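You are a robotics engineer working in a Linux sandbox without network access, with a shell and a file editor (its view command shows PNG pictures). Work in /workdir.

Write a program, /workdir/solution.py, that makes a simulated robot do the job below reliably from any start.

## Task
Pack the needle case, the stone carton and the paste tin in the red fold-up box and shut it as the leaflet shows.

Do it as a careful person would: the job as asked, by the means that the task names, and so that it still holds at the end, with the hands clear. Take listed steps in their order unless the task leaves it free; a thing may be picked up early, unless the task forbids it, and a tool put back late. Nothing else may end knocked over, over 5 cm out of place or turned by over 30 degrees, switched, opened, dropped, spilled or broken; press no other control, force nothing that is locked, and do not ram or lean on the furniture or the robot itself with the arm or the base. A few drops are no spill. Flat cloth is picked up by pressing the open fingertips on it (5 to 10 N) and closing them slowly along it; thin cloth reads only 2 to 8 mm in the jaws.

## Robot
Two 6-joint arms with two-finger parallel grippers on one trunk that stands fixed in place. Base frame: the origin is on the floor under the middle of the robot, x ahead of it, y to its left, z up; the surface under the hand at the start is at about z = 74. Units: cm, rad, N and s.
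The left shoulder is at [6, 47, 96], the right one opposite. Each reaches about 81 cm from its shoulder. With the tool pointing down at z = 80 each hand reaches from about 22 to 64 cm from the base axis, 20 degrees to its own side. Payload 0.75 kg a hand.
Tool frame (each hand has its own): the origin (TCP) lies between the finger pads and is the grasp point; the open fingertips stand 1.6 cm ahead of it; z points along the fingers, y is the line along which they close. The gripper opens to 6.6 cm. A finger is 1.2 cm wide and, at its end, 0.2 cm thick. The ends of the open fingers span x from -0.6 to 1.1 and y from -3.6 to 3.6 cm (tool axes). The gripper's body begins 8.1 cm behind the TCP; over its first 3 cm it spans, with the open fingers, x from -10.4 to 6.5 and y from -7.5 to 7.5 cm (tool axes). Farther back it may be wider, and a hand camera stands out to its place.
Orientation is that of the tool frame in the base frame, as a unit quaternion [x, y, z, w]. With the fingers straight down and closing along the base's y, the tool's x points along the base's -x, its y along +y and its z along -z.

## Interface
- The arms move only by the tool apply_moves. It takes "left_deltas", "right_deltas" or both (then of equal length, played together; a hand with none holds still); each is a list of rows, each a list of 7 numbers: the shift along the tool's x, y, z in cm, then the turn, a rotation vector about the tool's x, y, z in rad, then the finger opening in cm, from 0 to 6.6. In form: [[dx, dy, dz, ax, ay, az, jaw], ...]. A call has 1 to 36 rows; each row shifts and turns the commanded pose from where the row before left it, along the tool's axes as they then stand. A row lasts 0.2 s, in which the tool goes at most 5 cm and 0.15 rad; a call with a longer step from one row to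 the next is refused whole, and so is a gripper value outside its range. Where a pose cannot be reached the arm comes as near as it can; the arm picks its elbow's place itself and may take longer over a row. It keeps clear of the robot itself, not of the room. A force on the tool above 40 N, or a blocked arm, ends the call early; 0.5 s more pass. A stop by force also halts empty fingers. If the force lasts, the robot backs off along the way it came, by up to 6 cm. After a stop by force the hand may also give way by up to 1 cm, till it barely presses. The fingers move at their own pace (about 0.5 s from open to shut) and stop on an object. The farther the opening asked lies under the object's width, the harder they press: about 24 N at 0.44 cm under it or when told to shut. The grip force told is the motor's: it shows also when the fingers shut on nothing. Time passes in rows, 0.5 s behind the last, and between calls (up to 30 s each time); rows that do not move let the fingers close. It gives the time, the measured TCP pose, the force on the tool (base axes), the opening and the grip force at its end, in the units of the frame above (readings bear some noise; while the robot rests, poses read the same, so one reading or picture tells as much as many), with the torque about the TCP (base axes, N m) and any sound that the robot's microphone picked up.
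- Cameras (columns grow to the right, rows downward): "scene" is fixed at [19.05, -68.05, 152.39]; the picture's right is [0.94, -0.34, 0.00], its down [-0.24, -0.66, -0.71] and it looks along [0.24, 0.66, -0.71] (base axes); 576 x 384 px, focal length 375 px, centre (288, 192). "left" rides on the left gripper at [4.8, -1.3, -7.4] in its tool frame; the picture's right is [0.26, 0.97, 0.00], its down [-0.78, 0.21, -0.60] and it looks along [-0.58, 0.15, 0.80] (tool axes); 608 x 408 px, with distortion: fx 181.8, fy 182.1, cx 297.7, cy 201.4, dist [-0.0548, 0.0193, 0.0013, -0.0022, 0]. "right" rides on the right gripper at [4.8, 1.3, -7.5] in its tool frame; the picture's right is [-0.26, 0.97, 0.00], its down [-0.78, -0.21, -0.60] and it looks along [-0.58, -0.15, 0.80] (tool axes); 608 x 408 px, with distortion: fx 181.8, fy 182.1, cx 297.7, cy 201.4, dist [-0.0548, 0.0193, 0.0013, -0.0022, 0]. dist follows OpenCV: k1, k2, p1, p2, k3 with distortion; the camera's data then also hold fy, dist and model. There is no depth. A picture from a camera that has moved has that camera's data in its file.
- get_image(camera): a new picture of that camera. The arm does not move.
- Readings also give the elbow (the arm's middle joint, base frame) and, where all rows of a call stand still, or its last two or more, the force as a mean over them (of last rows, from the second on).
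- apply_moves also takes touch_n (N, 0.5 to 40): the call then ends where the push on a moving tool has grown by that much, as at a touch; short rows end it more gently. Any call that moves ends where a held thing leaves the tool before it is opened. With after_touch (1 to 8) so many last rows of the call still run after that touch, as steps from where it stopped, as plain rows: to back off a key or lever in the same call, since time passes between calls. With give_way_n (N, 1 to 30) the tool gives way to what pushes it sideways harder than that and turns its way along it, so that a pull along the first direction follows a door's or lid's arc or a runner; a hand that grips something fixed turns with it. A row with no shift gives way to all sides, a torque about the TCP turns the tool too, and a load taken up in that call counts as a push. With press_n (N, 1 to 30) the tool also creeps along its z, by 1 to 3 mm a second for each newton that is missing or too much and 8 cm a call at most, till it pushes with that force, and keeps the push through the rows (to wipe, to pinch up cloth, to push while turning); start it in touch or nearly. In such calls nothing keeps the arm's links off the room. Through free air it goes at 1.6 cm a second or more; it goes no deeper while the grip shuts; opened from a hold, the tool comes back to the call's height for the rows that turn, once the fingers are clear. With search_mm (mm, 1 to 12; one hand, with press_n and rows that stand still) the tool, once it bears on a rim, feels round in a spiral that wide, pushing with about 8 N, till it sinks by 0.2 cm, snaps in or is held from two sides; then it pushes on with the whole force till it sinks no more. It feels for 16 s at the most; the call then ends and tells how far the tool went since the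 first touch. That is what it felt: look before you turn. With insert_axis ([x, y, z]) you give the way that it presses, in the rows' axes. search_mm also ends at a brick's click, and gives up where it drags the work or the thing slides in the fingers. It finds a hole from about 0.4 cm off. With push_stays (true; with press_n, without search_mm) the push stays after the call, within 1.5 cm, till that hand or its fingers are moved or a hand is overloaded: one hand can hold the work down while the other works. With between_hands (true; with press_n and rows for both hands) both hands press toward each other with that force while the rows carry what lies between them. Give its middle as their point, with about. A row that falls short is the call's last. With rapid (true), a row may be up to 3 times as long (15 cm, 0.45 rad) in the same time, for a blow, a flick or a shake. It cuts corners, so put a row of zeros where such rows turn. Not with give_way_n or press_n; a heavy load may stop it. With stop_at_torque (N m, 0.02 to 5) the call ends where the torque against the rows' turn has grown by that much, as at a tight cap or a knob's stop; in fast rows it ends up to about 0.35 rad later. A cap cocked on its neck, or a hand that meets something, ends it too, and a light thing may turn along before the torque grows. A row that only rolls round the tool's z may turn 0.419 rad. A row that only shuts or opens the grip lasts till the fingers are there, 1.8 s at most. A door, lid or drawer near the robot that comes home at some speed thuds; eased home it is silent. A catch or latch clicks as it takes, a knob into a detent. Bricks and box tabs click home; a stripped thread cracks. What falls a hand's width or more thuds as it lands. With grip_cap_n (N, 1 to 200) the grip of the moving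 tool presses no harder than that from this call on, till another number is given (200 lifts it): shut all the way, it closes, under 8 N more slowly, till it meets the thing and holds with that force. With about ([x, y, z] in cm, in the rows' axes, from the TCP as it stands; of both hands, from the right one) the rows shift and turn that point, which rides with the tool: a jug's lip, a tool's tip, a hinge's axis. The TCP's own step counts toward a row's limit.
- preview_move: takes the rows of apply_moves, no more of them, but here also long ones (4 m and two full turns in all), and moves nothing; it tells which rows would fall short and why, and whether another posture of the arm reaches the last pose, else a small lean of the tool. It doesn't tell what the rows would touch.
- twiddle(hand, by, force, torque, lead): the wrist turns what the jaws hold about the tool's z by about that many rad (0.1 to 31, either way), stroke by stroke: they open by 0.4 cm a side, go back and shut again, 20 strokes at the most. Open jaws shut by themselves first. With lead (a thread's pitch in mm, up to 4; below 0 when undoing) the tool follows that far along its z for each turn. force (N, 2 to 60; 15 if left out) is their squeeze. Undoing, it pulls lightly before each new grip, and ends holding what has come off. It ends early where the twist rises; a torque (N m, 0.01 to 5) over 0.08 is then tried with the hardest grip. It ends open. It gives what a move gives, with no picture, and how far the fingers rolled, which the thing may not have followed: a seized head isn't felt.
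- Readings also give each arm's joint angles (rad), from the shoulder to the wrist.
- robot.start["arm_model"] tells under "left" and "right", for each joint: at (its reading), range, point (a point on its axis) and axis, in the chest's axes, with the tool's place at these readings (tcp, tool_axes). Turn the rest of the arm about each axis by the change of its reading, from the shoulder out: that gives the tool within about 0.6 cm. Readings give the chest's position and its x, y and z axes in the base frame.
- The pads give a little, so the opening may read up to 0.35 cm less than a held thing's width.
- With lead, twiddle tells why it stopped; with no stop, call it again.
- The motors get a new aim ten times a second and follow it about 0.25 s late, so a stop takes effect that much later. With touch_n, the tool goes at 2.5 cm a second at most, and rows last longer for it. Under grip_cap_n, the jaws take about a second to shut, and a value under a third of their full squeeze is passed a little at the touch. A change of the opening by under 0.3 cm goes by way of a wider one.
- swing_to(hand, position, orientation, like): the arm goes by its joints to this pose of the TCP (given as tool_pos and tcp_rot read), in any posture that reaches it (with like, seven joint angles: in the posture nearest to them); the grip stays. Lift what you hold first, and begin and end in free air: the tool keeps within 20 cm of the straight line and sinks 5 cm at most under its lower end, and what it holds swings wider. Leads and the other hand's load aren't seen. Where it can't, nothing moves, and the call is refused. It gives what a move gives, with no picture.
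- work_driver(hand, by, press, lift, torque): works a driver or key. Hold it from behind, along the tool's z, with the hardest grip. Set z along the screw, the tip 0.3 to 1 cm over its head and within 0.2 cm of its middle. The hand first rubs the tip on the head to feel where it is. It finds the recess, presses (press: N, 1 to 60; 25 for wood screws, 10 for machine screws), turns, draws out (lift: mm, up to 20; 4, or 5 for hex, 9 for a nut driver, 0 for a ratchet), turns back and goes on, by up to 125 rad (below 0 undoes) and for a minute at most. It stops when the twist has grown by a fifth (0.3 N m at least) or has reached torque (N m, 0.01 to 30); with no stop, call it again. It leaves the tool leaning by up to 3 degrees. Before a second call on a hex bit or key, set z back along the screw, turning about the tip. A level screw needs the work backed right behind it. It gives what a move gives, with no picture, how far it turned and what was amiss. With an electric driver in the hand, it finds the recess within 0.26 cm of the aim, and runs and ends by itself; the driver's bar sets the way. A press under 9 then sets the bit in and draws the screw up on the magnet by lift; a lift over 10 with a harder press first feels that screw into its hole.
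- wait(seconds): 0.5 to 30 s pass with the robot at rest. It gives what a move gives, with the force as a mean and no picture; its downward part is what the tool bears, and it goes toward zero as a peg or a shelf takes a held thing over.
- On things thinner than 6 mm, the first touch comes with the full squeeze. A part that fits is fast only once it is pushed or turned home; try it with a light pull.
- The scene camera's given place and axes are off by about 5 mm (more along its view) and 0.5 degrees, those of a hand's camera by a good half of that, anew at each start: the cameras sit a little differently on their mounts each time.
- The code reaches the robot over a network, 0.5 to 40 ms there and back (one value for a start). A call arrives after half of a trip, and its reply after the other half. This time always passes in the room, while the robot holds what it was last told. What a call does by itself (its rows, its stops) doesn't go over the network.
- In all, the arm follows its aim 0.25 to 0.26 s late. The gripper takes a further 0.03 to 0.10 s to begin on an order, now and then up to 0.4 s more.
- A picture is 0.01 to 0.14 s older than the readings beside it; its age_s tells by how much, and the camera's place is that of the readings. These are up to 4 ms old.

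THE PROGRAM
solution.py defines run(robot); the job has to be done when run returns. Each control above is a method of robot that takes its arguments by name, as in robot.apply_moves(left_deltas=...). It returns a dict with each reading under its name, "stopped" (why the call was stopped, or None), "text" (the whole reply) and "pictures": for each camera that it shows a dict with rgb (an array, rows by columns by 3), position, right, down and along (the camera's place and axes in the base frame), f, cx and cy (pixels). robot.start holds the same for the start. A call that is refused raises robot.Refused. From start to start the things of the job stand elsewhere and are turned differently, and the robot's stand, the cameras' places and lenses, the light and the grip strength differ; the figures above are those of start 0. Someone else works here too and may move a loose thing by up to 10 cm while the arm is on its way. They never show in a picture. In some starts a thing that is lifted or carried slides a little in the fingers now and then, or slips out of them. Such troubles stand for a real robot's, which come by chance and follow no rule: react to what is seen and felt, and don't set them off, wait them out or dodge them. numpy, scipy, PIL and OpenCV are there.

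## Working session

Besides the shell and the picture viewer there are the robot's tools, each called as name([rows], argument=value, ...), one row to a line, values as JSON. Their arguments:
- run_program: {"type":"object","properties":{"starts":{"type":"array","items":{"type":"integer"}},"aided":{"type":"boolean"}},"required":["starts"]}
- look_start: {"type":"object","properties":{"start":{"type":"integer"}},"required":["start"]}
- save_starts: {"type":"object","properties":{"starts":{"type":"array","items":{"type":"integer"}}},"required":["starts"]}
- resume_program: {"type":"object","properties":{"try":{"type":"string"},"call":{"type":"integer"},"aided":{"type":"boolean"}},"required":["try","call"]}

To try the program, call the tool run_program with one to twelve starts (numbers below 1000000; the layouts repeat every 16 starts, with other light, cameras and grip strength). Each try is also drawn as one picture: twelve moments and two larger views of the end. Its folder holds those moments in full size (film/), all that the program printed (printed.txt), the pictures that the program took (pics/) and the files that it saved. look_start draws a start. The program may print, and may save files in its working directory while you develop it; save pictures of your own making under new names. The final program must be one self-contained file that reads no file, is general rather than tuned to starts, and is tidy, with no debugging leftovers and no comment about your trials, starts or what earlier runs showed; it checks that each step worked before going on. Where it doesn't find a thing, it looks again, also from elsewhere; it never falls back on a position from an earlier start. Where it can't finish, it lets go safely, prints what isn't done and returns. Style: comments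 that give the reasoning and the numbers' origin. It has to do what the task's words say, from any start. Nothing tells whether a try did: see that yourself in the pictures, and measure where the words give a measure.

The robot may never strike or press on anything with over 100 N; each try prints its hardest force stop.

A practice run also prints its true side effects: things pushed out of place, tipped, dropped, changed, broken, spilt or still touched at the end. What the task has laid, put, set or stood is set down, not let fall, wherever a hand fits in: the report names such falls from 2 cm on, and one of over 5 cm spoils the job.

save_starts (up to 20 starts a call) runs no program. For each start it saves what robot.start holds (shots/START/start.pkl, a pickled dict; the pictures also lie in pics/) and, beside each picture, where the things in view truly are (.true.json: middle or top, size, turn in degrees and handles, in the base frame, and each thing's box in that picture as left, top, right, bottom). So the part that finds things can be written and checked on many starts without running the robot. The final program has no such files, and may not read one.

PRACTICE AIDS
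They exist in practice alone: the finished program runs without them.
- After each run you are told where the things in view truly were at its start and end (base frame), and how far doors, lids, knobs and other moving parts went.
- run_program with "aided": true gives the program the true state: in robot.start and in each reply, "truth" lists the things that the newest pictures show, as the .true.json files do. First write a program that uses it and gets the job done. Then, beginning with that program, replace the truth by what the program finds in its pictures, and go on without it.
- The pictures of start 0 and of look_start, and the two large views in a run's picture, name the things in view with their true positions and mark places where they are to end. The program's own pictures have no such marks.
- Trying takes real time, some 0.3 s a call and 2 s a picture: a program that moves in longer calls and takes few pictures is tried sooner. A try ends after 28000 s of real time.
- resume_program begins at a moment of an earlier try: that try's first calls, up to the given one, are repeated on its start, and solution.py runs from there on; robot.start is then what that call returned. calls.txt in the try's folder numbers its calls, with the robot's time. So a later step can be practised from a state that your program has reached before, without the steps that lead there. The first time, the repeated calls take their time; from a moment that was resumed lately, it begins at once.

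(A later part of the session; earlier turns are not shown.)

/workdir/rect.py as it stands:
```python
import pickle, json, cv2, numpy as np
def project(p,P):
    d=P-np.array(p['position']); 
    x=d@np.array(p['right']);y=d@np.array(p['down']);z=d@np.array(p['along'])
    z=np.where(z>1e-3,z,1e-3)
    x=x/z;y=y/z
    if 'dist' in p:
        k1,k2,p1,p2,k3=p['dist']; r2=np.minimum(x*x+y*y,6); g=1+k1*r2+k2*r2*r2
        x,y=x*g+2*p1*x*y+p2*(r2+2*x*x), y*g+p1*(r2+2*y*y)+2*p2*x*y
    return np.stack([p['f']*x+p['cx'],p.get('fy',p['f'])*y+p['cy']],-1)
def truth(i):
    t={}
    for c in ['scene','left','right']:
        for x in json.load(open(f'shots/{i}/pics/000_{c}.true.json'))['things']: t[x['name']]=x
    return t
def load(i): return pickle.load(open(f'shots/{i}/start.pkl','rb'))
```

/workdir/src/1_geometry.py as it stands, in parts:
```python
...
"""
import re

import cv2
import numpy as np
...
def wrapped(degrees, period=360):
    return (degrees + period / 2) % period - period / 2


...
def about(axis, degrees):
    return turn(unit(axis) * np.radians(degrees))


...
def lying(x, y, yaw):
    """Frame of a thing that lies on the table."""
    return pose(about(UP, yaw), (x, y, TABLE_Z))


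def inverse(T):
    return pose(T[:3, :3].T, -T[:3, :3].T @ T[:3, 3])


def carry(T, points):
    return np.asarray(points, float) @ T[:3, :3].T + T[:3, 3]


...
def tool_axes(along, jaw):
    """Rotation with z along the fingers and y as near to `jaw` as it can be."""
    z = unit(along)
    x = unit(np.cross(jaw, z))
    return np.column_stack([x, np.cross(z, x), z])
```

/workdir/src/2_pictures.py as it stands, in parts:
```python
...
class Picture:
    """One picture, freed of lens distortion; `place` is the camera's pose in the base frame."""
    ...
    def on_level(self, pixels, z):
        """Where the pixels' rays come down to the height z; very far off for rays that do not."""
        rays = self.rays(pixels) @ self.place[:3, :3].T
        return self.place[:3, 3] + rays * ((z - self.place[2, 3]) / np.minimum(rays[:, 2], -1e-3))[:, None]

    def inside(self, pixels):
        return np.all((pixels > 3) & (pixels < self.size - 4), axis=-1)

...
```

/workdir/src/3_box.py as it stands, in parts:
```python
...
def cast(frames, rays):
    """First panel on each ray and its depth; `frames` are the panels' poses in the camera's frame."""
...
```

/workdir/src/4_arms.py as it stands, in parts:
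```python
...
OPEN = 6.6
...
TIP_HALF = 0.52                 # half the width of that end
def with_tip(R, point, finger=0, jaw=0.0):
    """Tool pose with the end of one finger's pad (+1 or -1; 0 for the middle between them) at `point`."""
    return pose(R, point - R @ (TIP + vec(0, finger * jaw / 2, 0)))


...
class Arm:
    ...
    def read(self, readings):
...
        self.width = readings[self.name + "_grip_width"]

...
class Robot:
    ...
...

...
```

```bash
                   np.arccos(np.clip(M[2, 2], -1, 1)), s * np.arctan2(M[2, 1], -M[2, 0]))


class Arm:
    """One arm. `goal` and `actual` are true tool poses; `aim` is the pose that the motors are told.

    The joints are springs with friction. So the aim leads the goal by what the friction takes, and a force is
    made by letting it lead by the joint torques over the stiffness. Both were measured on this type of arm.
    """
    STIFFNESS = vec(250, 250, 300, 70, 80, 20)      # N m per rad

    def __init__(self, name, side, readings):
        self.name, self.side, self.kin = name, side, Kinematics(side)
        # True joint angles are the readings plus `offsets`. The camera's nominal mount is that of the data sheet.
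        self.offsets = np.zeros(6)
        axes = [[0.26 * side, 0.966, 0], [-0.776, 0.208 * side, -0.595], [-0.575, 0.154 * side, 0.804]]
        u, _, vt = np.linalg.svd(np.transpose(axes))
        self.mount = pose(u @ vt, (4.83, -1.29 * side, -7.44))
        self.jaw = OPEN
        self.read(readings)
        self.start_from_readings()

    def read(self, readings):
        self.joints = np.delete(readings[self.name + "_joint angles"], 2)      # the third reading is no joint
        self.width = readings[self.name + "_grip_width"]

    def start_from_readings(self):
        self.goal, self.heading, self.push = self.actual, np.zeros(6), NO_PUSH
        self.lead = self.friction(self.joints)
        self.aim = self.kin.forward(self.joints + self.lead)

    @property
    def actual(self):
        return self.kin.forward(self.joints + self.offsets)

    def motor_joints(self, T):
        q = self.kin.solve(T)
        if q is None:
            raise Stuck(f"the {self.name} hand does not reach {np.round(T[:3, 3], 1)}")
        return q - self.offsets

    def reaches(self, *poses, margin=0.1):
        """Whether all joints stay `margin` rad from their ends, and from a straight elbow or wrist, at the poses."""
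        for T in poses:
            if self.kin.solve(T) is None:
                return False
            q = self.motor_joints(T)
            if min(*(q - self.kin.LOW), *(self.kin.HIGH - q), q[2] - self.kin.CRANK - 0.12, q[4] - 0.03) < margin:
                return False
        return True

    def friction(self, q):
        """By how much each joint's aim has to lead for it to go on as it is heading. Sag grows with the reach."""
        r = np.linalg.norm((self.kin.links(q)[2][3] - self.kin.shoulder)[:2])
        rising = vec(0.22, 0.0, 0.15, 0.3, 0.5, 0.35)
        falling = vec(-0.3, -0.4 - 0.047 * r, -0.4 - 0.012 * r, -0.25, -0.2, -0.4)
        return np.radians((rising + falling) / 2 + self.heading * (rising - falling) / 2)

    def rows(self, points):
        """Rows for apply_moves that take the tool through [(pose, opening, push), ...]."""
        rows, joints = [], [self.motor_joints(T) for T in [self.goal] + [point[0] for point in points]]
        for (T, jaw, push), before, q in zip(points, joints, joints[1:]):
            tool, axes, anchors = self.kin.links(q)
            give = np.cross(axes, tool[:3, 3] - anchors) / 100 / self.STIFFNESS[:, None]      # rad per N
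            # A joint's heading (-1 to 1) swings over within 0.1 degree of travel.
            for travel in (q - before, give @ (push - self.push)):
                self.heading = np.clip(self.heading + travel / np.radians(0.1), -1, 1)
            self.lead = self.lead + np.clip(self.friction(q) + give @ push - self.lead, -0.03, 0.03)
            aim = self.kin.forward(np.clip(q + self.lead, self.kin.LOW + 0.003, self.kin.HIGH - 0.003))
            # A row may be 5 cm and 0.15 rad long.
            distance, angle = gap(self.aim, aim)
            step = difference(self.aim, aim) * min(1.0, 4.9 / (distance + 1e-9), 0.148 / (angle + 1e-9))
            rows.append([float(v) for v in (*step[:3], *np.radians(step[3:]), np.clip(jaw, 0, OPEN))])
            self.aim, self.goal, self.jaw, self.push = nudged(self.aim, step), T, jaw, push
        return rows


class Robot:
    def __init__(self, link):
        self.link = link
        self.arms = Arm("left", 1, link.start), Arm("right", -1, link.start)
        self.scene_place = None
        self.clicked = False

    def other(self, arm):
        return self.arms[arm is self.arms[0]]

    def note(self, reply):
        for arm in self.arms:
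            arm.read(reply)
        self.clicked |= bool(re.search(r"heard:.*click", reply["text"]))
        return reply

    def picture(self, arm=None):
        """A new picture from the arm's camera, or from the fixed one."""
        name, place = (arm.name, arm.actual @ arm.mount) if arm else ("scene", self.scene_place)
        return Picture(self.link.get_image(camera=name)["pictures"][name], place)

    def wait(self, seconds):
        self.note(self.link.wait(seconds=seconds))

    def swing(self, arm, T):
        """Go to T by an absolute command, after which the motors' aim is known exactly."""
        q = arm.motor_joints(T)
        aim = arm.kin.forward(q)
        self.note(self.link.swing_to(hand=arm.name, position=aim[:3, 3].tolist(), like=np.insert(q, 2, 0).tolist(),
                                     orientation=Rotation.from_matrix(aim[:3, :3]).as_quat().tolist()))
        arm.aim, arm.goal, arm.lead, arm.heading, arm.push = aim, T, np.zeros(6), np.zeros(6), NO_PUSH

    def follow(self, paths, speed=8.0, go_on=True):
        """Play {arm: [pose or (pose, opening) or (pose, opening, push), ...]} at `speed` cm/s.

        Tells whether the paths were played to their ends. Card that slides in the jaws is reported as a thing
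        that left the tool; with `go_on` the paths are taken up again after that.
        """
        fine, last = {arm: [] for arm in paths}, {arm: (arm.goal, arm.jaw, arm.push) for arm in paths}
        for points in zip(*paths.values()):
            points = [p if isinstance(p, tuple) else (p,) for p in points]
            points = {arm: p + last[arm][len(p):] for arm, p in zip(paths, points)}
            n = 1
            for arm in paths:
                (A, _, f), (B, _, g) = last[arm], points[arm]
                distance, angle = gap(A, B)
                n = max(n, distance / (0.2 * speed), angle / min(0.11, 0.02 * speed), np.linalg.norm(g - f) / 4)
            n = int(np.ceil(n - 1e-6))
            for arm in paths:
                (A, _, f), (B, jaw, g) = last[arm], points[arm]
                fine[arm] += [(blend(A, B, s), jaw, f + s * (g - f)) for s in np.arange(1, n + 1) / n]
            last = points
        for arm in paths:
            for T, _, _ in fine[arm]:
                arm.motor_joints(T)     # a pose out of reach is found before anything moves
        done, count, mishaps = 0, len(next(iter(fine.values()))), 0
        while done < count:
            rows = {arm.name + "_deltas": arm.rows(fine[arm][done:done + 36]) for arm in paths}
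            reply = self.note(self.link.apply_moves(**rows))
            short = re.search(r".*out of reach.*", reply["text"])
            ended = reply["stopped"] or short and short.group()
            if not ended:
                done += 36
                continue
            # A stop resets the commands of both arms, so a hand that holds the box down has to press anew.
            reset = self.arms if reply["stopped"] else [arm for arm in paths if arm.name + " hand out" in ended]
            pressing = {arm: [(arm.goal, arm.jaw, arm.push)] for arm in reset if arm not in paths and arm.push.any()}
            for arm in reset:
                arm.start_from_readings()
            if pressing:
                self.follow(pressing)
            mishaps, row = mishaps + 1, re.search(r"rows? (\d+)", ended)
            if mishaps > 3 or not (go_on and row and re.search("out of reach|left the tool", ended)):
                return False
            done = min(done + int(row.group(1)), count - 1)
        return True

    def move(self, arm, *points, **how):
        return self.follow({arm: points}, **how)

    def travel(self, goals):
        """Go through free air to {arm: pose}, straight in joint space but never lower than the lower end."""
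        ends = {arm: (arm.motor_joints(arm.goal), arm.motor_joints(T)) for arm, T in goals.items()}

        def path(arm, shares):
            (a, b), floor = ends[arm], min(arm.goal[2, 3], goals[arm][2, 3])
            poses = [arm.kin.forward(a + (b - a) * share + arm.offsets) for share in shares]
            lifted = [raised(T, max(0, floor - T[2, 3])) for T in poses]
            return [high if arm.kin.solve(high) is not None else T for T, high in zip(poses, lifted)]

        # Rows are spaced so that the faster hand goes 3.2 cm or 0.1 rad in each.
        even = np.linspace(0, 1, 40)
        cost = np.max([[np.max(np.divide(gap(A, B), (3.2, 0.1))) for A, B in zip(poses, poses[1:])]
                       for poses in (path(arm, even) for arm in goals)], axis=0)
        total = np.r_[0, np.cumsum(cost + 1e-6)]
        shares = np.interp(np.linspace(0, total[-1], int(total[-1]) + 2)[1:], total, even)
        if not self.follow({arm: path(arm, shares) for arm in goals}, speed=18):
            raise Stuck("a hand met something on its way")

    def lift(self, arms, height):
        """Take the push off and rise; gently at first, so that the card is not flicked."""
        self.follow({arm: [(arm.goal, arm.jaw, NO_PUSH)] + [raised(arm.goal, h) for h in (0.7, 1.5, height)]
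                     for arm in arms})

    def lower_to(self, arm, T, start):
        """From `start` cm above T, lower the hand till the readings show it at T's height: moves end up to 0.5 off."""
        for _ in range(5):
            miss = arm.actual[2, 3] - T[2, 3]
            if miss < 0.05 or start < -1:
                break
            start -= max(0.8 * miss, 0.08)
            self.move(arm, raised(T, start), speed=2)
E
cat > 5_calibration.py <<'E'
# ---------------------------------------------------------------------------------------------------- calibration

def parked(arm):
    """High at the arm's own end of the table, out of the way and looking toward the middle."""
    return pose(tool_axes(-UP, vec(0.6 * arm.side, 1, 0)), (34, 38 * arm.side, 100))


def viewpoints(arm, middle):
    """Poses that show `middle` from places well apart in all three wrist joints, drawn in where the reach needs it."""
    out = unit((middle - arm.kin.shoulder) * [1, 1, 0])
    across = np.cross(UP, out)
    for swerve, roll, height, tilt in ((0, 0, 24, 15), (28, -55, 20, 20), (-25, 10, 17, 32),
                                       (-20, 75, 22, 10), (10, -110, 15, 30), (5, 30, 13, 10)):
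        along = -UP + out * tan(tilt) + across * arm.side * tan(swerve)
        R = tool_axes(along, across) @ about(UP, roll * arm.side)
        gaze = R @ vec(-0.12, 0, 1)
        T = pose(R, middle + gaze * height / gaze[2])
        for _ in range(40):
            # The robot's own platform ends at x = 18, and the gripper is 9 cm wide on either side.
            if arm.reaches(T, margin=0.2) and T[0, 3] > 27:
                yield T
                break
            T = pose(R, T[:3, 3] + (AHEAD if T[0, 3] <= 27 else -out))


def camera_over_blank(picture, guess, unsure):
    """The camera's pose in the flat blank's frame and its covariance."""
    def frames_for(x):
        return [panel_frames(inverse(nudged(guess, x)), {})]

    # Uncalibrated, a hand camera looks up to 6 degrees past where it is thought to.
    starts, spread = [np.zeros(6)], [2, 2, 2, 6, 6, 6]
    if unsure:
        starts += [vec(0, 0, 0, a, b, c) for a in (-6, 0, 6) for b in (-6, 0, 6) for c in (-5, 5)]
    fits = [fit_edges([picture], frames_for, x, spread, (24, 16, 10, 6, 3), starts[0]) for x in starts]
    x = max(fits, key=lambda fit: fit[2])[0]
    x, covariance, matched = fit_edges([picture], frames_for, x, spread, (4, 3, 2), starts[0])
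    dev.say("   camera", round(matched), x)  # dev
    return nudged(guess, x), covariance


def finger_corners(arm):
    """Per open finger, in the tool frame: a point up its front edge, the tip's two corners, one up its back edge."""
    return [np.array([(1.1, y * (1.22 if y * arm.side < 0 else 1.21), 0.3), (0.89, y, 1.6),
                      (-0.14, y, 1.6), (-0.84, y * 1.075, 0.3)]) for y in (-OPEN / 2, OPEN / 2)]


def see_fingertips(arm, pictures):
    """Pixels of the four tip corners. The fingers are what stays dark in all pictures of the hand's camera."""
    bright = np.percentile([np.exp(p.shade) for p in pictures], 75, axis=0).astype(np.float32)
    shifts = np.array([(a, b) for a in range(-22, 23) for b in range(-22, 23)], float)
    steps = np.arange(-5, 5.01, 0.25)

    def along_edges(corners):
        for a, b in zip(corners, corners[1:]):
            normal = unit(vec(b[1] - a[1], a[0] - b[0]))
            normal *= np.sign(((a + b) / 2 - corners.mean(axis=0)) @ normal)
            yield a + np.linspace(0.18, 0.85, 12)[:, None] * (b - a), normal

    found = []
    for finger in finger_corners(arm):
        # Shift the nominal outline to where it is darkest within, then fit a line to each edge and cross them.
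        corners = pictures[0].pixels(carry(inverse(arm.mount), finger))
        score = sum(np.minimum(np.log(sample(bright, P + shifts[:, None] + 2.5 * n)
                                      / sample(bright, P + shifts[:, None] - 2.5 * n)), 0.8).sum(axis=1)
                    for P, n in along_edges(corners))
        corners = corners + shifts[np.argmax(score)]
        for _ in range(3):
            lines = []
            for P, n in along_edges(corners):
                profile = sample(bright, P[:, None] + steps[None, :, None] * n)
                rise = profile[:, 6:] - profile[:, :-6]
                rise = np.maximum(rise - 0.5 * rise.max(axis=1, keepdims=True), 0)
                edge = P + ((rise @ steps[3:-3]) / (rise.sum(axis=1) + 1e-9))[:, None] * n
                dx, dy, x, y = cv2.fitLine(edge.astype(np.float32), cv2.DIST_HUBER, 0, 0.01, 0.01).ravel()
                lines.append(vec(dy, -dx, dx * y - dy * x))
            for k in (0, 1):
                crossing = np.cross(lines[k], lines[k + 1])
                corners[[3 * k, 1 + k]] += crossing[:2] / crossing[2] - corners[1 + k]
        found.append(corners[1:3])
    return np.vstack(found)


def solve_calibration(sightings, tips, blank):
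    """The blank's place, six joint offsets and six of the camera's mount per arm, and the rms miss in sigmas.

    `sightings` is {arm: [(joints, camera's pose in the blank's frame, covariance), ...]}.
    """
    def misses(x):
        box, out = lying(*x[:3]), [(x[:3] - blank) / [1, 1, 0.7]]
        for arm, own in zip(sightings, x[3:].reshape(-1, 12)):
            mount = nudged(arm.mount, own[6:])
            # The wrist's readings are off by some degrees; a camera sits some millimetres off its place.
            out.append(own / [1.5, 1.5, 1.5, 5, 3, 5, 0.25, 0.25, 0.25, 0.4, 0.4, 0.4])
            for joints, camera, covariance in sightings[arm]:
                d = difference(camera, inverse(box) @ arm.kin.forward(joints + np.radians(own[:6])) @ mount)
                slack = np.diag([0.06] * 3 + [0.2] * 3) ** 2        # play in the joints
                out.append(np.linalg.solve(np.linalg.cholesky(covariance + slack), d))
            if arm in tips:
                picture, pixels = tips[arm]
                corners = np.vstack([finger[1:3] for finger in finger_corners(arm)])
                out.append((picture.pixels(carry(inverse(mount), corners)) - pixels).ravel() / 0.7)
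        return np.concatenate(out)

    fit = least_squares(misses, np.r_[blank, np.zeros(12 * len(sightings))], loss="soft_l1", f_scale=2.0)
    return fit.x[:3], fit.x[3:].reshape(-1, 12), np.sqrt(np.mean(fit.fun ** 2))


def locate_blank(robot):
    """The flat blank's place and the fixed camera's picture; the hand cameras help where that shows too little."""
    scene = robot.picture()
    blank, seen = find_flat_blank([scene])
    if seen < 0.6:
        blank, seen = find_flat_blank([scene] + [robot.picture(arm) for arm in robot.arms])
    if seen < 0.3:
        raise Stuck("no camera shows the flat box")
    dev.say("   blank", blank, seen)  # dev
    view = inverse(scene.place)
    return fit_edges([scene], lambda x: [panel_frames(view @ lying(*x), {})], blank, [2, 2, 4], (8, 5, 3))[0], scene


def calibrate(robot):
    """Find the errors of both arms and all cameras, with the flat blank as the target. Gives the box."""
    for arm in robot.arms:
        robot.swing(arm, parked(arm))
    blank, scene = locate_blank(robot)
    for _ in range(3):
        sightings, tips = {}, {}
        for arm in robot.arms:
            pictures, sightings[arm], own, seen_at = [], [], np.zeros(12), blank
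            for T in viewpoints(arm, carry(lying(*blank), (0, 3, 0))):
                robot.travel({arm: T})
                pictures.append(robot.picture(arm))
                guess = arm.kin.forward(arm.joints + np.radians(own[:6])) @ nudged(arm.mount, own[6:])
                seen = camera_over_blank(pictures[-1], inverse(lying(*seen_at)) @ guess, len(pictures) < 3)
                sightings[arm].append((arm.joints, *seen))
                seen_at, (own,), _ = solve_calibration({arm: sightings[arm]}, {}, blank)
            tips[arm] = pictures[0], see_fingertips(arm, pictures)
            robot.travel({arm: parked(arm)})
        place, found, miss = solve_calibration(sightings, tips, blank)
        dev.say("   calibration", place, found, miss)  # dev
        # It counts only if the blank has not been moved meanwhile.
        before, (blank, scene) = blank, locate_blank(robot)
        if np.linalg.norm(blank[:2] - before[:2]) < 0.5 and abs(wrapped(blank[2] - before[2])) < 1.5 and miss < 1.5:
            break
    else:
        raise Stuck("the pictures of the flat box do not agree with each other")
    for arm, own in zip(robot.arms, found):
        motor = arm.motor_joints(arm.goal)
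        arm.offsets, arm.mount = np.radians(own[:6]), nudged(arm.mount, own[6:])
        arm.goal = arm.kin.forward(motor + arm.offsets)
    guess = inverse(lying(*place)) @ scene.place
    error = fit_edges([scene], lambda x: [panel_frames(inverse(nudged(guess, x)), {})], np.zeros(6),
                      [0.7, 0.7, 1.2, 0.6, 0.6, 0.6], (8, 5, 3, 2))[0]
    robot.scene_place = nudged(scene.place, error)
    return Box(place)
E
grep -h -i "out of reach" /workdir/runs/*/printed.txt | cut -c1-260 | sort | uniq | head -8; grep -h "STOP" /workdir/runs/*/printed.txt | cut -c1-200 | sed 's/[0-9]\+/N/g' | sort | uniq -c; grep -h -i "heard" /workdir/runs/*/printed.txt | cut -c1-200 | head -5
```

```text
   [102 t=201.3] ['right hand out of reach, approached as far as the arm can: row 1 (row 1: the arm would meet the other arm; short by 0.4 cm and 0.0 rad)']
   [297 t=616.6] ["left hand out of reach, approached as far as the arm can: row 1 (row 1: the arm can't take that pose from this posture; short by 0.0 cm and 0.052 rad)"]
   [39 t=81.9] ["left hand out of reach, approached as far as the arm can: row 1 (row 1: the arm would meet the robot's body; short by 0.4 cm and 0.0 rad)"]
   [42 t=92.7] ["left hand out of reach, approached as far as the arm can: row 2 (row 2: the arm would meet the robot's body; short by 1.0 cm and 0.0 rad)"]
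   [42 t=95.3] ["left hand out of reach, approached as far as the arm can: row 4 (row 4: the arm would meet the robot's body; short by 1.0 cm and 0.0 rad)"]
   [43 t=93.5] ["left hand out of reach, approached as far as the arm can: row 1 (row 1: the arm would meet the robot's body; short by 1.3 cm and 0.017 rad)"]
   [43 t=96.1] ["left hand out of reach, approached as far as the arm can: row 1 (row 1: the arm would meet the robot's body; short by 1.9 cm and 0.035 rad)"]
   [44 t=94.2] ["left hand out of reach, approached as far as the arm can: row 1 (row 1: the arm would meet the robot's body; short by 1.4 cm and 0.017 rad)"]
      1 STOP None ["left hand out of reach, approached as far as the arm can: row N (row N: the arm can't take that pose from this posture; short by N.N cm and N.N rad)"]
     14 STOP None ["left hand out of reach, approached as far as the arm can: row N (row N: the arm would meet the robot's body; short by N.N cm and N.N rad)"]
      1 STOP None ['right hand out of reach, approached as far as the arm can: row N (row N: the arm would meet the other arm; short by N.N cm and N.N rad)']
      1 STOP ["left hand out of reach, approached as far as the arm can: row N (row N: the arm can't take that pose from this posture; short by N.N cm and N.N rad)"]
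      1 STOP stopped in row N (left hand): the arm was blocked (hand on the other arm); the commanded pose is now the measured one []
      9 STOP stopped in row N (left hand): the force on the tool passed its limit at N N (the readings are from after the stop); the commanded pose is now the measured one []
     11 STOP stopped in row N (left hand): the held thing left the tool; the commanded pose is now the measured one
      2 STOP stopped in row N (left hand): the held thing left the tool; the commanded pose is now the measured one []
      4 STOP stopped in row N (right hand): the force on the tool passed its limit at N N (the readings are from after the stop); the commanded pose is now the measured one []
   [319 t=656.9] ['heard: click, click']
   [319 t=656.4] ['heard: click, click']
```

```bash
cd /workdir/src && sed -i 's/reset = self.arms if reply\["stopped"\] else \[arm for arm in paths if arm.name + " hand out" in ended\]/reset = [arm for arm in self.arms if reply["stopped"] or arm.name + " hand out" in reply["text"]]/' 4_arms.py && cat > 6_items.py <<'E'
# ---------------------------------------------------------------------------------------------------- the things

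def coloured(picture, colour):
    """Mask of the pixels of that colour. The table is taken as grey, which undoes the camera's colour cast."""
    r, g, b = cv2.split(picture.rgb / np.median(picture.rgb[picture.light > 0.99], axis=0).astype(np.float32) + 0.06)
    # The bounds lie about halfway between the table and the printed colours, which puts the outline on the edge.
    if colour == "blue":
        return (b > 1.55 * r) & (b > 1.2 * g) & (b > 0.3)
    if colour == "green":
        return (g > 1.35 * r) & (g > 1.1 * b) & (g > 0.25)
    return (g > 1.45 * b) & (g > 0.62 * r) & (r > g) & (r > 0.35)


class Item:
    """A thing to pack. Its own frame has x along its length and the origin under its middle."""
    DIRECTIONS = np.array([(cos(a), sin(a)) for a in range(0, 360, 10)])

    def __init__(self, name, size, colour, slot):
        self.name, self.colour, self.slot = name, colour, vec(*slot)
        self.size = self.flat_size = size
        self.round = size[0] == size[1]
        self.place = None

    def outline(self, size):
        if self.round:
            return self.DIRECTIONS * size[0] / 2
        return np.array([(1, 1), (-1, 1), (-1, -1), (1, -1)]) * size[:2] / 2

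    def outline_at(self, place):
        return self.outline(self.size) @ about(UP, place[2])[:2, :2].T + place[:2]

    def pixels(self, picture, floor):
        """The largest patch of its colour that lies on the table within the arms' reach, or None."""
        mask = coloured(picture, self.colour)
        pixels = np.argwhere(mask)[:, ::-1]
        x, y, _ = picture.on_level(pixels, TABLE_Z + floor + 1).T
        pixels = pixels[(x > 15) & (x < 78) & (abs(y) < 68)]
        if len(pixels) < 12:
            return None
        # A thin rim round a white label falls into pieces; those within 1 cm or so belong together.
        join = int(np.clip(1.2 * picture.focal[0] / (picture.place[2, 3] - TABLE_Z - floor), 5, 21))
        _, labels = cv2.connectedComponents(cv2.dilate(mask.astype(np.uint8), np.ones((join, join), np.uint8)))
        labels = labels[pixels[:, 1], pixels[:, 0]]
        pixels = pixels[labels == np.bincount(labels).argmax()]
        return pixels if len(pixels) >= 12 else None

    def measure(self, picture, floor=0.0):
        """Its place, its size as it lies and the misfit in cm, if it is `floor` above the table; None if unseen.

        Outline and patch are compared by how far they extend in each direction, so the label does not matter.
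        """
        pixels = self.pixels(picture, floor)
        if pixels is None:
            return None
        extent = pixels @ self.DIRECTIONS.T
        whole = picture.inside(pixels[extent.argmax(axis=0)])      # directions that the frame does not cut
        extent = extent.max(axis=0) + 0.3
        middle = picture.on_level(pixels, TABLE_Z + floor + 1).mean(axis=0)
        scale = carry(inverse(picture.place), middle)[2] / picture.focal[0]

        def misses(x, size):
            corners = np.vstack([np.insert(self.outline(size), 2, floor + z, axis=1) for z in (0, size[2])])
            beyond = (picture.project(carry(lying(*x), corners)) @ self.DIRECTIONS.T).max(axis=0) - extent
            return scale * np.where(whole, beyond, np.minimum(beyond, 0))

        # A box that was dropped may have come to lie on its narrow side, but that is the less likely reading.
        length, width, height = self.flat_size
        fits = []
        for size, doubt in [(self.flat_size, 0)] + [((length, height, width), 0.08)] * (not self.round):
            for yaw in (0,) if self.round else (0, 60, 120):
                fit = least_squares(misses, vec(*middle[:2], yaw), args=(size,), x_scale=(1, 1, 10),
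                                    loss="soft_l1", f_scale=0.15)
                fits.append((fit.x, size, np.sqrt(np.mean(fit.fun ** 2)) + doubt + 0.3 * np.mean(~whole)))
        return min(fits, key=lambda fit: fit[2])

    def grasp(self, swing, tilt, lean):
        """Tool pose in its frame: jaws across it, the fingertips' lowest corner 0.5 cm above the table."""
        R = about(UP, swing) @ about(AHEAD, lean) @ tool_axes(vec(sin(tilt), 0, -cos(tilt)), LEFT)
        return with_tip(R, UP * (0.5 + TIP_HALF * abs(sin(tilt)) + self.opening / 2 * abs(sin(lean))))

    @property
    def opening(self):
        return min(OPEN, self.size[1] + 1.8)
E
cd /workdir && cat > build.py <<'E'
"""python3 build.py -> full.py (with dev lines) and clean.py (without)."""
import glob
text = "\n\n".join(open(f).read() for f in sorted(glob.glob("/workdir/src/*.py")))
open("/workdir/full.py", "w").write(text.replace("import re\n", "import re\nimport probe as dev\n", 1))
open("/workdir/clean.py", "w").write("".join(l for l in text.splitlines(True) if not l.rstrip().endswith("# dev")))
for n, l in enumerate(open("/workdir/clean.py"), 1):
    if len(l) > 121: print("long line", n, l[:60])
E
cat > probe.py <<'E'
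def say(*a): print(*a)
def fitted(*a): pass
E
python3 build.py; python3 - <<'E'
from full import *
from rect import load,truth
import json,time
np.set_printoptions(precision=2,suppress=True,linewidth=200)
items=[Item("needle case",(12.5,3.4,1.9),"blue",(0,0,0)),Item("paste tin",(5.4,5.4,2.0),"green",(0,0,0)),Item("stone carton",(8.5,3.0,2.0),"yellow",(0,0,0))]
crops=[];t0=time.time()
for it in items:
  for c in ('left','right','scene'):
    out=[]
    for i in range(16):
        s=load(i); p=Picture(s['pictures'][c]); t=truth(i)[it.name]
        m=it.measure(p)
        if m is None: out.append('%d:-'%i); continue
        d=np.linalg.norm(m[0][:2]-t['centre'][:2])
        out.append('%d:%.1f/%.0f/%.2f%s'%(i,d,0 if it.round else wrapped(m[0][2]-t['yaw'],180),m[2],'' if m[1]==it.flat_size else 'S'))
        px=it.pixels(p,0); im=p.rgb[:,:,::-1].clip(0,255).astype(np.uint8).copy(); im[px[:,1],px[:,0]]=(255,0,255)
        cx,cy=px.mean(0).astype(int); h=np.ptp(px,axis=0).max()//2+14
        im=np.pad(im,((300,300),(300,300),(0,0)))[300+cy-h:300+cy+h,300+cx-h:300+cx+h]
        im=cv2.resize(im,(90,90),interpolation=cv2.INTER_NEAREST); cv2.putText(im,f'{i}{c[0]}',(2,12),0,.4,(0,0,255),1); crops.append(im)
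    print(it.name,c,' '.join(out))
print(time.time()-t0)
while len(crops)%15: crops.append(np.zeros((90,90,3),np.uint8))
cv2.imwrite('v/a.png',np.vstack([np.hstack(crops[j:j+15]) for j in range(0,len(crops),15)]))
E
```

```text
needle case left 0:4.3/18/1.56 1:2.8/0/0.32S 2:1.8/-0/0.78S 3:4.3/2/0.63 4:2.1/16/2.41 5:1.7/3/0.24 6:1.0/3/1.01 7:1.0/1/1.33 8:- 9:1.4/1/1.01 10:2.0/28/2.17 11:0.6/-2/1.09 12:7.7/34/4.84S 13:3.0/-8/4.09 14:0.8/-5/0.27 15:2.6/4/1.37
needle case right 0:- 1:1.8/-6/0.92 2:2.2/18/0.68 3:- 4:- 5:- 6:1.4/4/0.81 7:- 8:- 9:- 10:- 11:1.7/-14/1.47 12:3.2/-2/0.23 13:1.9/1/0.52 14:- 15:7.1/50/3.15
needle case scene 0:1.3/-11/1.18 1:7.2/-83/4.77 2:1.3/2/2.92S 3:0.8/-8/0.63 4:0.2/9/1.17 5:- 6:0.9/4/2.96S 7:2.7/27/3.65 8:3.6/-10/4.49 9:3.6/-34/3.15S 10:- 11:1.2/3/3.25 12:2.3/17/4.33S 13:0.9/-2/3.36 14:3.3/88/2.86 15:2.1/-19/1.17
paste tin left 0:3.1/0/0.30 1:4.0/0/0.15 2:2.1/0/0.63 3:3.0/0/0.13 4:0.7/0/0.24 5:0.9/0/0.21 6:0.7/0/1.65 7:1.7/0/0.95 8:4.1/0/1.97 9:1.1/0/0.27 10:2.7/0/0.14 11:1.1/0/0.21 12:2.3/0/0.27 13:3.1/0/0.29 14:0.4/0/0.41 15:1.2/0/0.72
paste tin right 0:6.2/0/0.82 1:6.2/0/2.99 2:- 3:11.1/0/4.76 4:- 5:- 6:1.7/0/0.34 7:3.8/0/0.38 8:- 9:4.9/0/1.22 10:1.4/0/0.26 11:- 12:3.1/0/1.30 13:3.6/0/1.23 14:0.6/0/0.42 15:2.4/0/0.60
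paste tin scene 0:1.2/0/1.70 1:1.5/0/2.16 2:0.4/0/1.73 3:1.1/0/1.21 4:0.0/0/1.52 5:- 6:1.0/0/0.62 7:0.6/0/1.34 8:2.4/0/1.32 9:- 10:1.1/0/1.49 11:1.4/0/0.87 12:0.4/0/1.36 13:0.8/0/0.86 14:2.7/0/1.46 15:2.3/0/1.07
stone carton left 0:- 1:- 2:- 3:- 4:- 5:- 6:- 7:- 8:- 9:- 10:- 11:- 12:- 13:- 14:- 15:-
stone carton right 0:3.2/1/0.70 1:2.1/-0/0.43 2:2.3/-8/0.71 3:4.3/40/1.53 4:1.8/-8/0.74 5:4.0/-40/3.07 6:1.6/-6/3.35 7:5.4/-86/2.44 8:2.3/-14/1.24 9:6.4/-25/2.70 10:2.5/53/2.67 11:1.2/-2/1.15 12:3.1/-17/0.92 13:2.3/2/0.81 14:3.8/-42/2.33 15:-
stone carton scene 0:1.0/-11/0.81S 1:0.4/3/0.80 2:1.4/-10/0.91 3:0.9/4/0.63S 4:- 5:0.6/9/0.85 6:0.8/12/0.98S 7:1.4/-14/0.68S 8:2.1/-8/0.64S 9:0.9/-5/0.65S 10:1.2/3/0.81S 11:1.0/6/0.72S 12:1.2/-5/0.77S 13:0.3/-2/0.66 14:3.3/-8/0.58 15:1.4/7/0.55S
6.454859972000122
```

View /workdir/v/a.png

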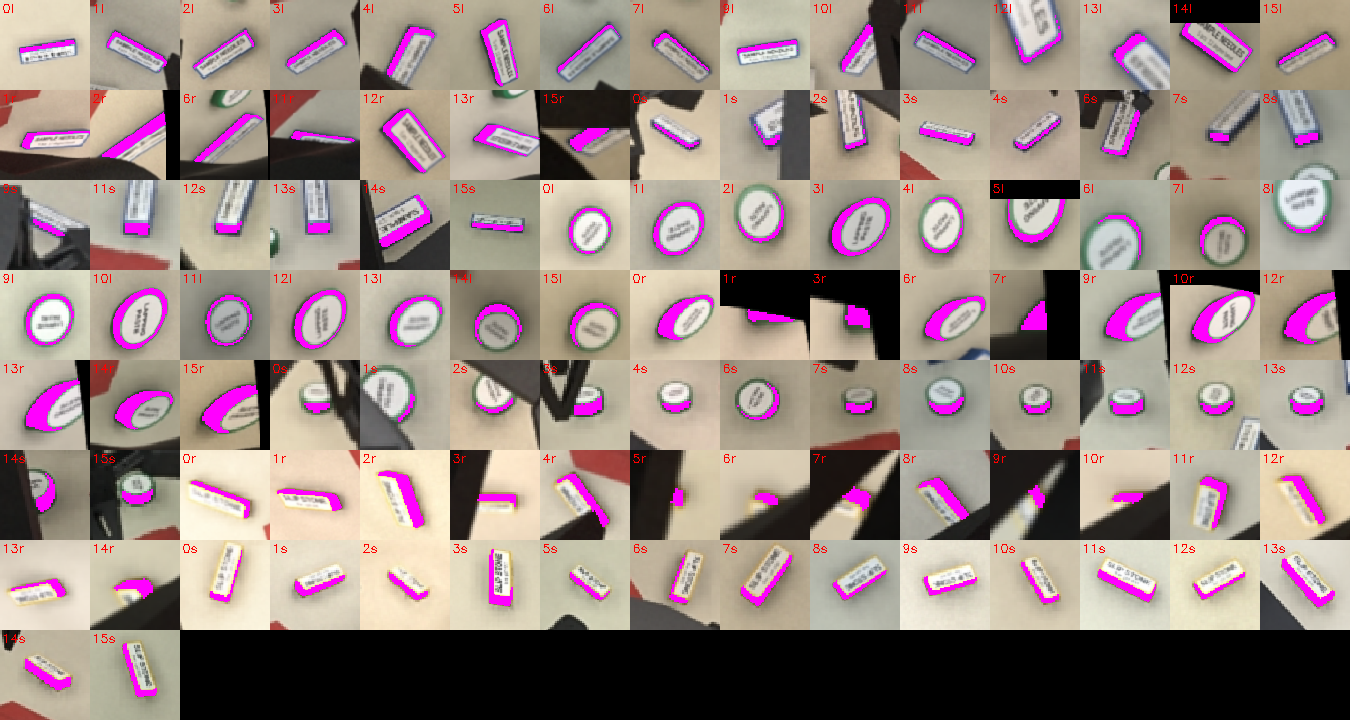

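```bash
cd /workdir && python3 - <<'E'
import re
s=open('src/6_items.py').read()
a=s.index('def coloured'); b=s.index('class Item')
s=s[:a]+'''def tint(picture, colour):
    """How far each pixel is from the table's colour toward that colour: 0 on the table, 1 on solid print."""
    table = np.median(picture.rgb[picture.light > 0.99], axis=0).astype(np.float32)
    r, g, b = cv2.split(np.log(picture.rgb / table + 0.06))
    # Each test is a ratio of two channels, scaled by what the print gives. The last terms shut out the dark robot.
    if colour == "blue":
        return np.minimum((b - r) / 0.75, (b - g) / 0.4) * (b > -1.1)
    if colour == "green":
        return np.minimum((g - r) / 0.55, (g - b) / 0.2) * (g > -1.3)
    return np.minimum((g - b) / 0.65, (r - b) / 0.8) * (r > -1.0) * (r - g < 0.5)


'''+s[b:]
a=s.index('    def pixels(self, picture, floor)'); b=s.index('    def measure')
s=s[:a]+'''    def pixels(self, picture, floor):
        """The patch of its colour that lies on the table within the arms' reach, or None."""
        strength = tint(picture, self.colour)
        # The rim round the white label is thin and blurs to a faint tint. So faint pixels make up the patches,
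        # and the one with the most solid colour is taken.
        faint = (strength > 0.22).astype(np.uint8)
        pixels = np.argwhere(faint)[:, ::-1]
        x, y, _ = picture.on_level(pixels, TABLE_Z + floor + 1).T
        pixels = pixels[(x > 15) & (x < 78) & (abs(y) < 68)]
        rows, columns = pixels[:, 1], pixels[:, 0]
        patch = cv2.connectedComponents(cv2.dilate(faint, np.ones((3, 3), np.uint8)))[1][rows, columns]
        solid = np.bincount(patch, strength[rows, columns] > 0.55, minlength=1)
        return pixels[patch == solid.argmax()] if solid.max() >= 8 else None

'''+s[b:]
s=s.replace("extent = extent.max(axis=0) + 0.3","extent = extent.max(axis=0)")
open('src/6_items.py','w').write(s)
E
cat > ti.py <<'E'
from full import *
from rect import load,truth
import json,time
np.set_printoptions(precision=2,suppress=True,linewidth=200)
items=[Item("needle case",(12.5,3.4,1.9),"blue",(0,0,0)),Item("paste tin",(5.4,5.4,2.0),"green",(0,0,0)),Item("stone carton",(8.5,3.0,2.0),"yellow",(0,0,0))]
crops=[];t0=time.time()
for it in items:
  for c in ('left','right','scene'):
    out=[]
    for i in range(16):
        s=load(i); p=Picture(s['pictures'][c]); t=truth(i)[it.name]
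        m=it.measure(p)
        if m is None: continue
        d=np.linalg.norm(m[0][:2]-t['centre'][:2])
        out.append('%d:%.1f/%.0f/%.2f%s'%(i,d,0 if it.round else wrapped(m[0][2]-t['yaw'],180),m[2],'' if m[1]==it.flat_size else 'S'))
        px=it.pixels(p,0); im=p.rgb[:,:,::-1].clip(0,255).astype(np.uint8).copy(); im[px[:,1],px[:,0]]=(255,0,255)
        cx,cy=px.mean(0).astype(int); h=np.ptp(px,axis=0).max()//2+14
        im=np.pad(im,((400,400),(400,400),(0,0)))[400+cy-h:400+cy+h,400+cx-h:400+cx+h]
        im=cv2.resize(im,(80,80),interpolation=cv2.INTER_NEAREST); cv2.putText(im,f'{i}{c[0]}',(2,12),0,.4,(0,0,255),1); crops.append(im)
    if c=='scene' or (c=='left')!=(it.colour=='yellow'): print(it.name,c,' '.join(out))
while len(crops)%16: crops.append(np.zeros((80,80,3),np.uint8))
cv2.imwrite('v/a.png',np.vstack([np.hstack(crops[j:j+16]) for j in range(0,len(crops),16)]))
E
python3 build.py; python3 ti.py
```

```text
needle case left 0:3.6/6/0.58 1:3.2/-3/0.10 2:2.2/3/0.20 3:4.3/1/0.11 4:2.0/14/1.70 5:1.7/3/0.07 6:0.9/2/0.23 7:1.2/2/0.98 8:1.9/-2/0.29 9:1.3/-0/0.34 10:2.0/29/1.48 11:0.8/-2/0.40 12:2.4/-0/0.24 13:4.0/3/0.14 14:0.7/-3/0.18 15:2.4/-3/0.97
needle case scene 0:1.3/-6/0.83 1:7.9/-83/4.63 2:1.6/-3/2.36S 3:0.7/-5/0.27 4:0.2/6/0.87 6:1.4/-4/0.38S 7:1.0/5/0.88 8:3.0/2/1.61S 9:4.4/-41/2.65 10:1.0/67/3.44 11:1.0/1/0.48 12:0.4/1/0.44 13:0.6/-2/2.64 14:3.2/88/2.36 15:2.3/-6/0.46
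paste tin left 0:3.3/0/0.14 1:3.9/0/0.05 2:1.5/0/0.06 3:3.0/0/0.10 4:0.6/0/0.03 5:0.8/0/0.19 6:0.6/0/0.09 7:1.7/0/0.16 8:1.3/0/0.06 9:1.0/0/0.15 10:2.7/0/0.07 11:1.1/0/0.08 12:2.4/0/0.17 13:3.1/0/0.08 14:0.5/0/0.10 15:1.2/0/0.18
paste tin scene 0:1.0/0/1.14 1:0.5/0/0.52 2:0.5/0/0.76 3:1.1/0/0.78 4:0.2/0/0.87 6:1.0/0/0.15 7:0.4/0/0.86 8:2.4/0/0.71 10:1.1/0/0.84 11:1.1/0/0.47 12:0.5/0/0.76 13:0.9/0/0.46 14:2.2/0/1.07 15:2.4/0/0.23
stone carton right 0:3.3/-2/0.56 1:2.2/-1/0.11 2:2.2/-5/0.57 3:3.7/-80/1.30 4:1.5/0/0.45 5:3.9/-40/2.84 6:1.9/-6/2.52 7:5.4/-86/2.05 8:2.3/-7/0.88 9:6.1/-29/2.40 10:2.0/53/2.36 11:1.3/-0/0.28 12:2.8/-8/0.63 13:2.4/-1/0.08 14:3.5/-38/2.07
stone carton scene 0:0.6/0/0.08 1:0.5/-1/0.11 2:1.2/-3/0.68 3:0.6/-1/0.12 5:1.0/1/0.17 6:0.8/2/0.28 7:0.8/-0/0.08 8:2.3/-1/0.09 9:1.0/-1/0.07 10:0.8/2/0.11 11:0.8/-1/0.18 12:1.0/-6/0.45S 13:0.3/1/0.08 14:3.1/-6/0.44 15:1.5/1/0.07
```

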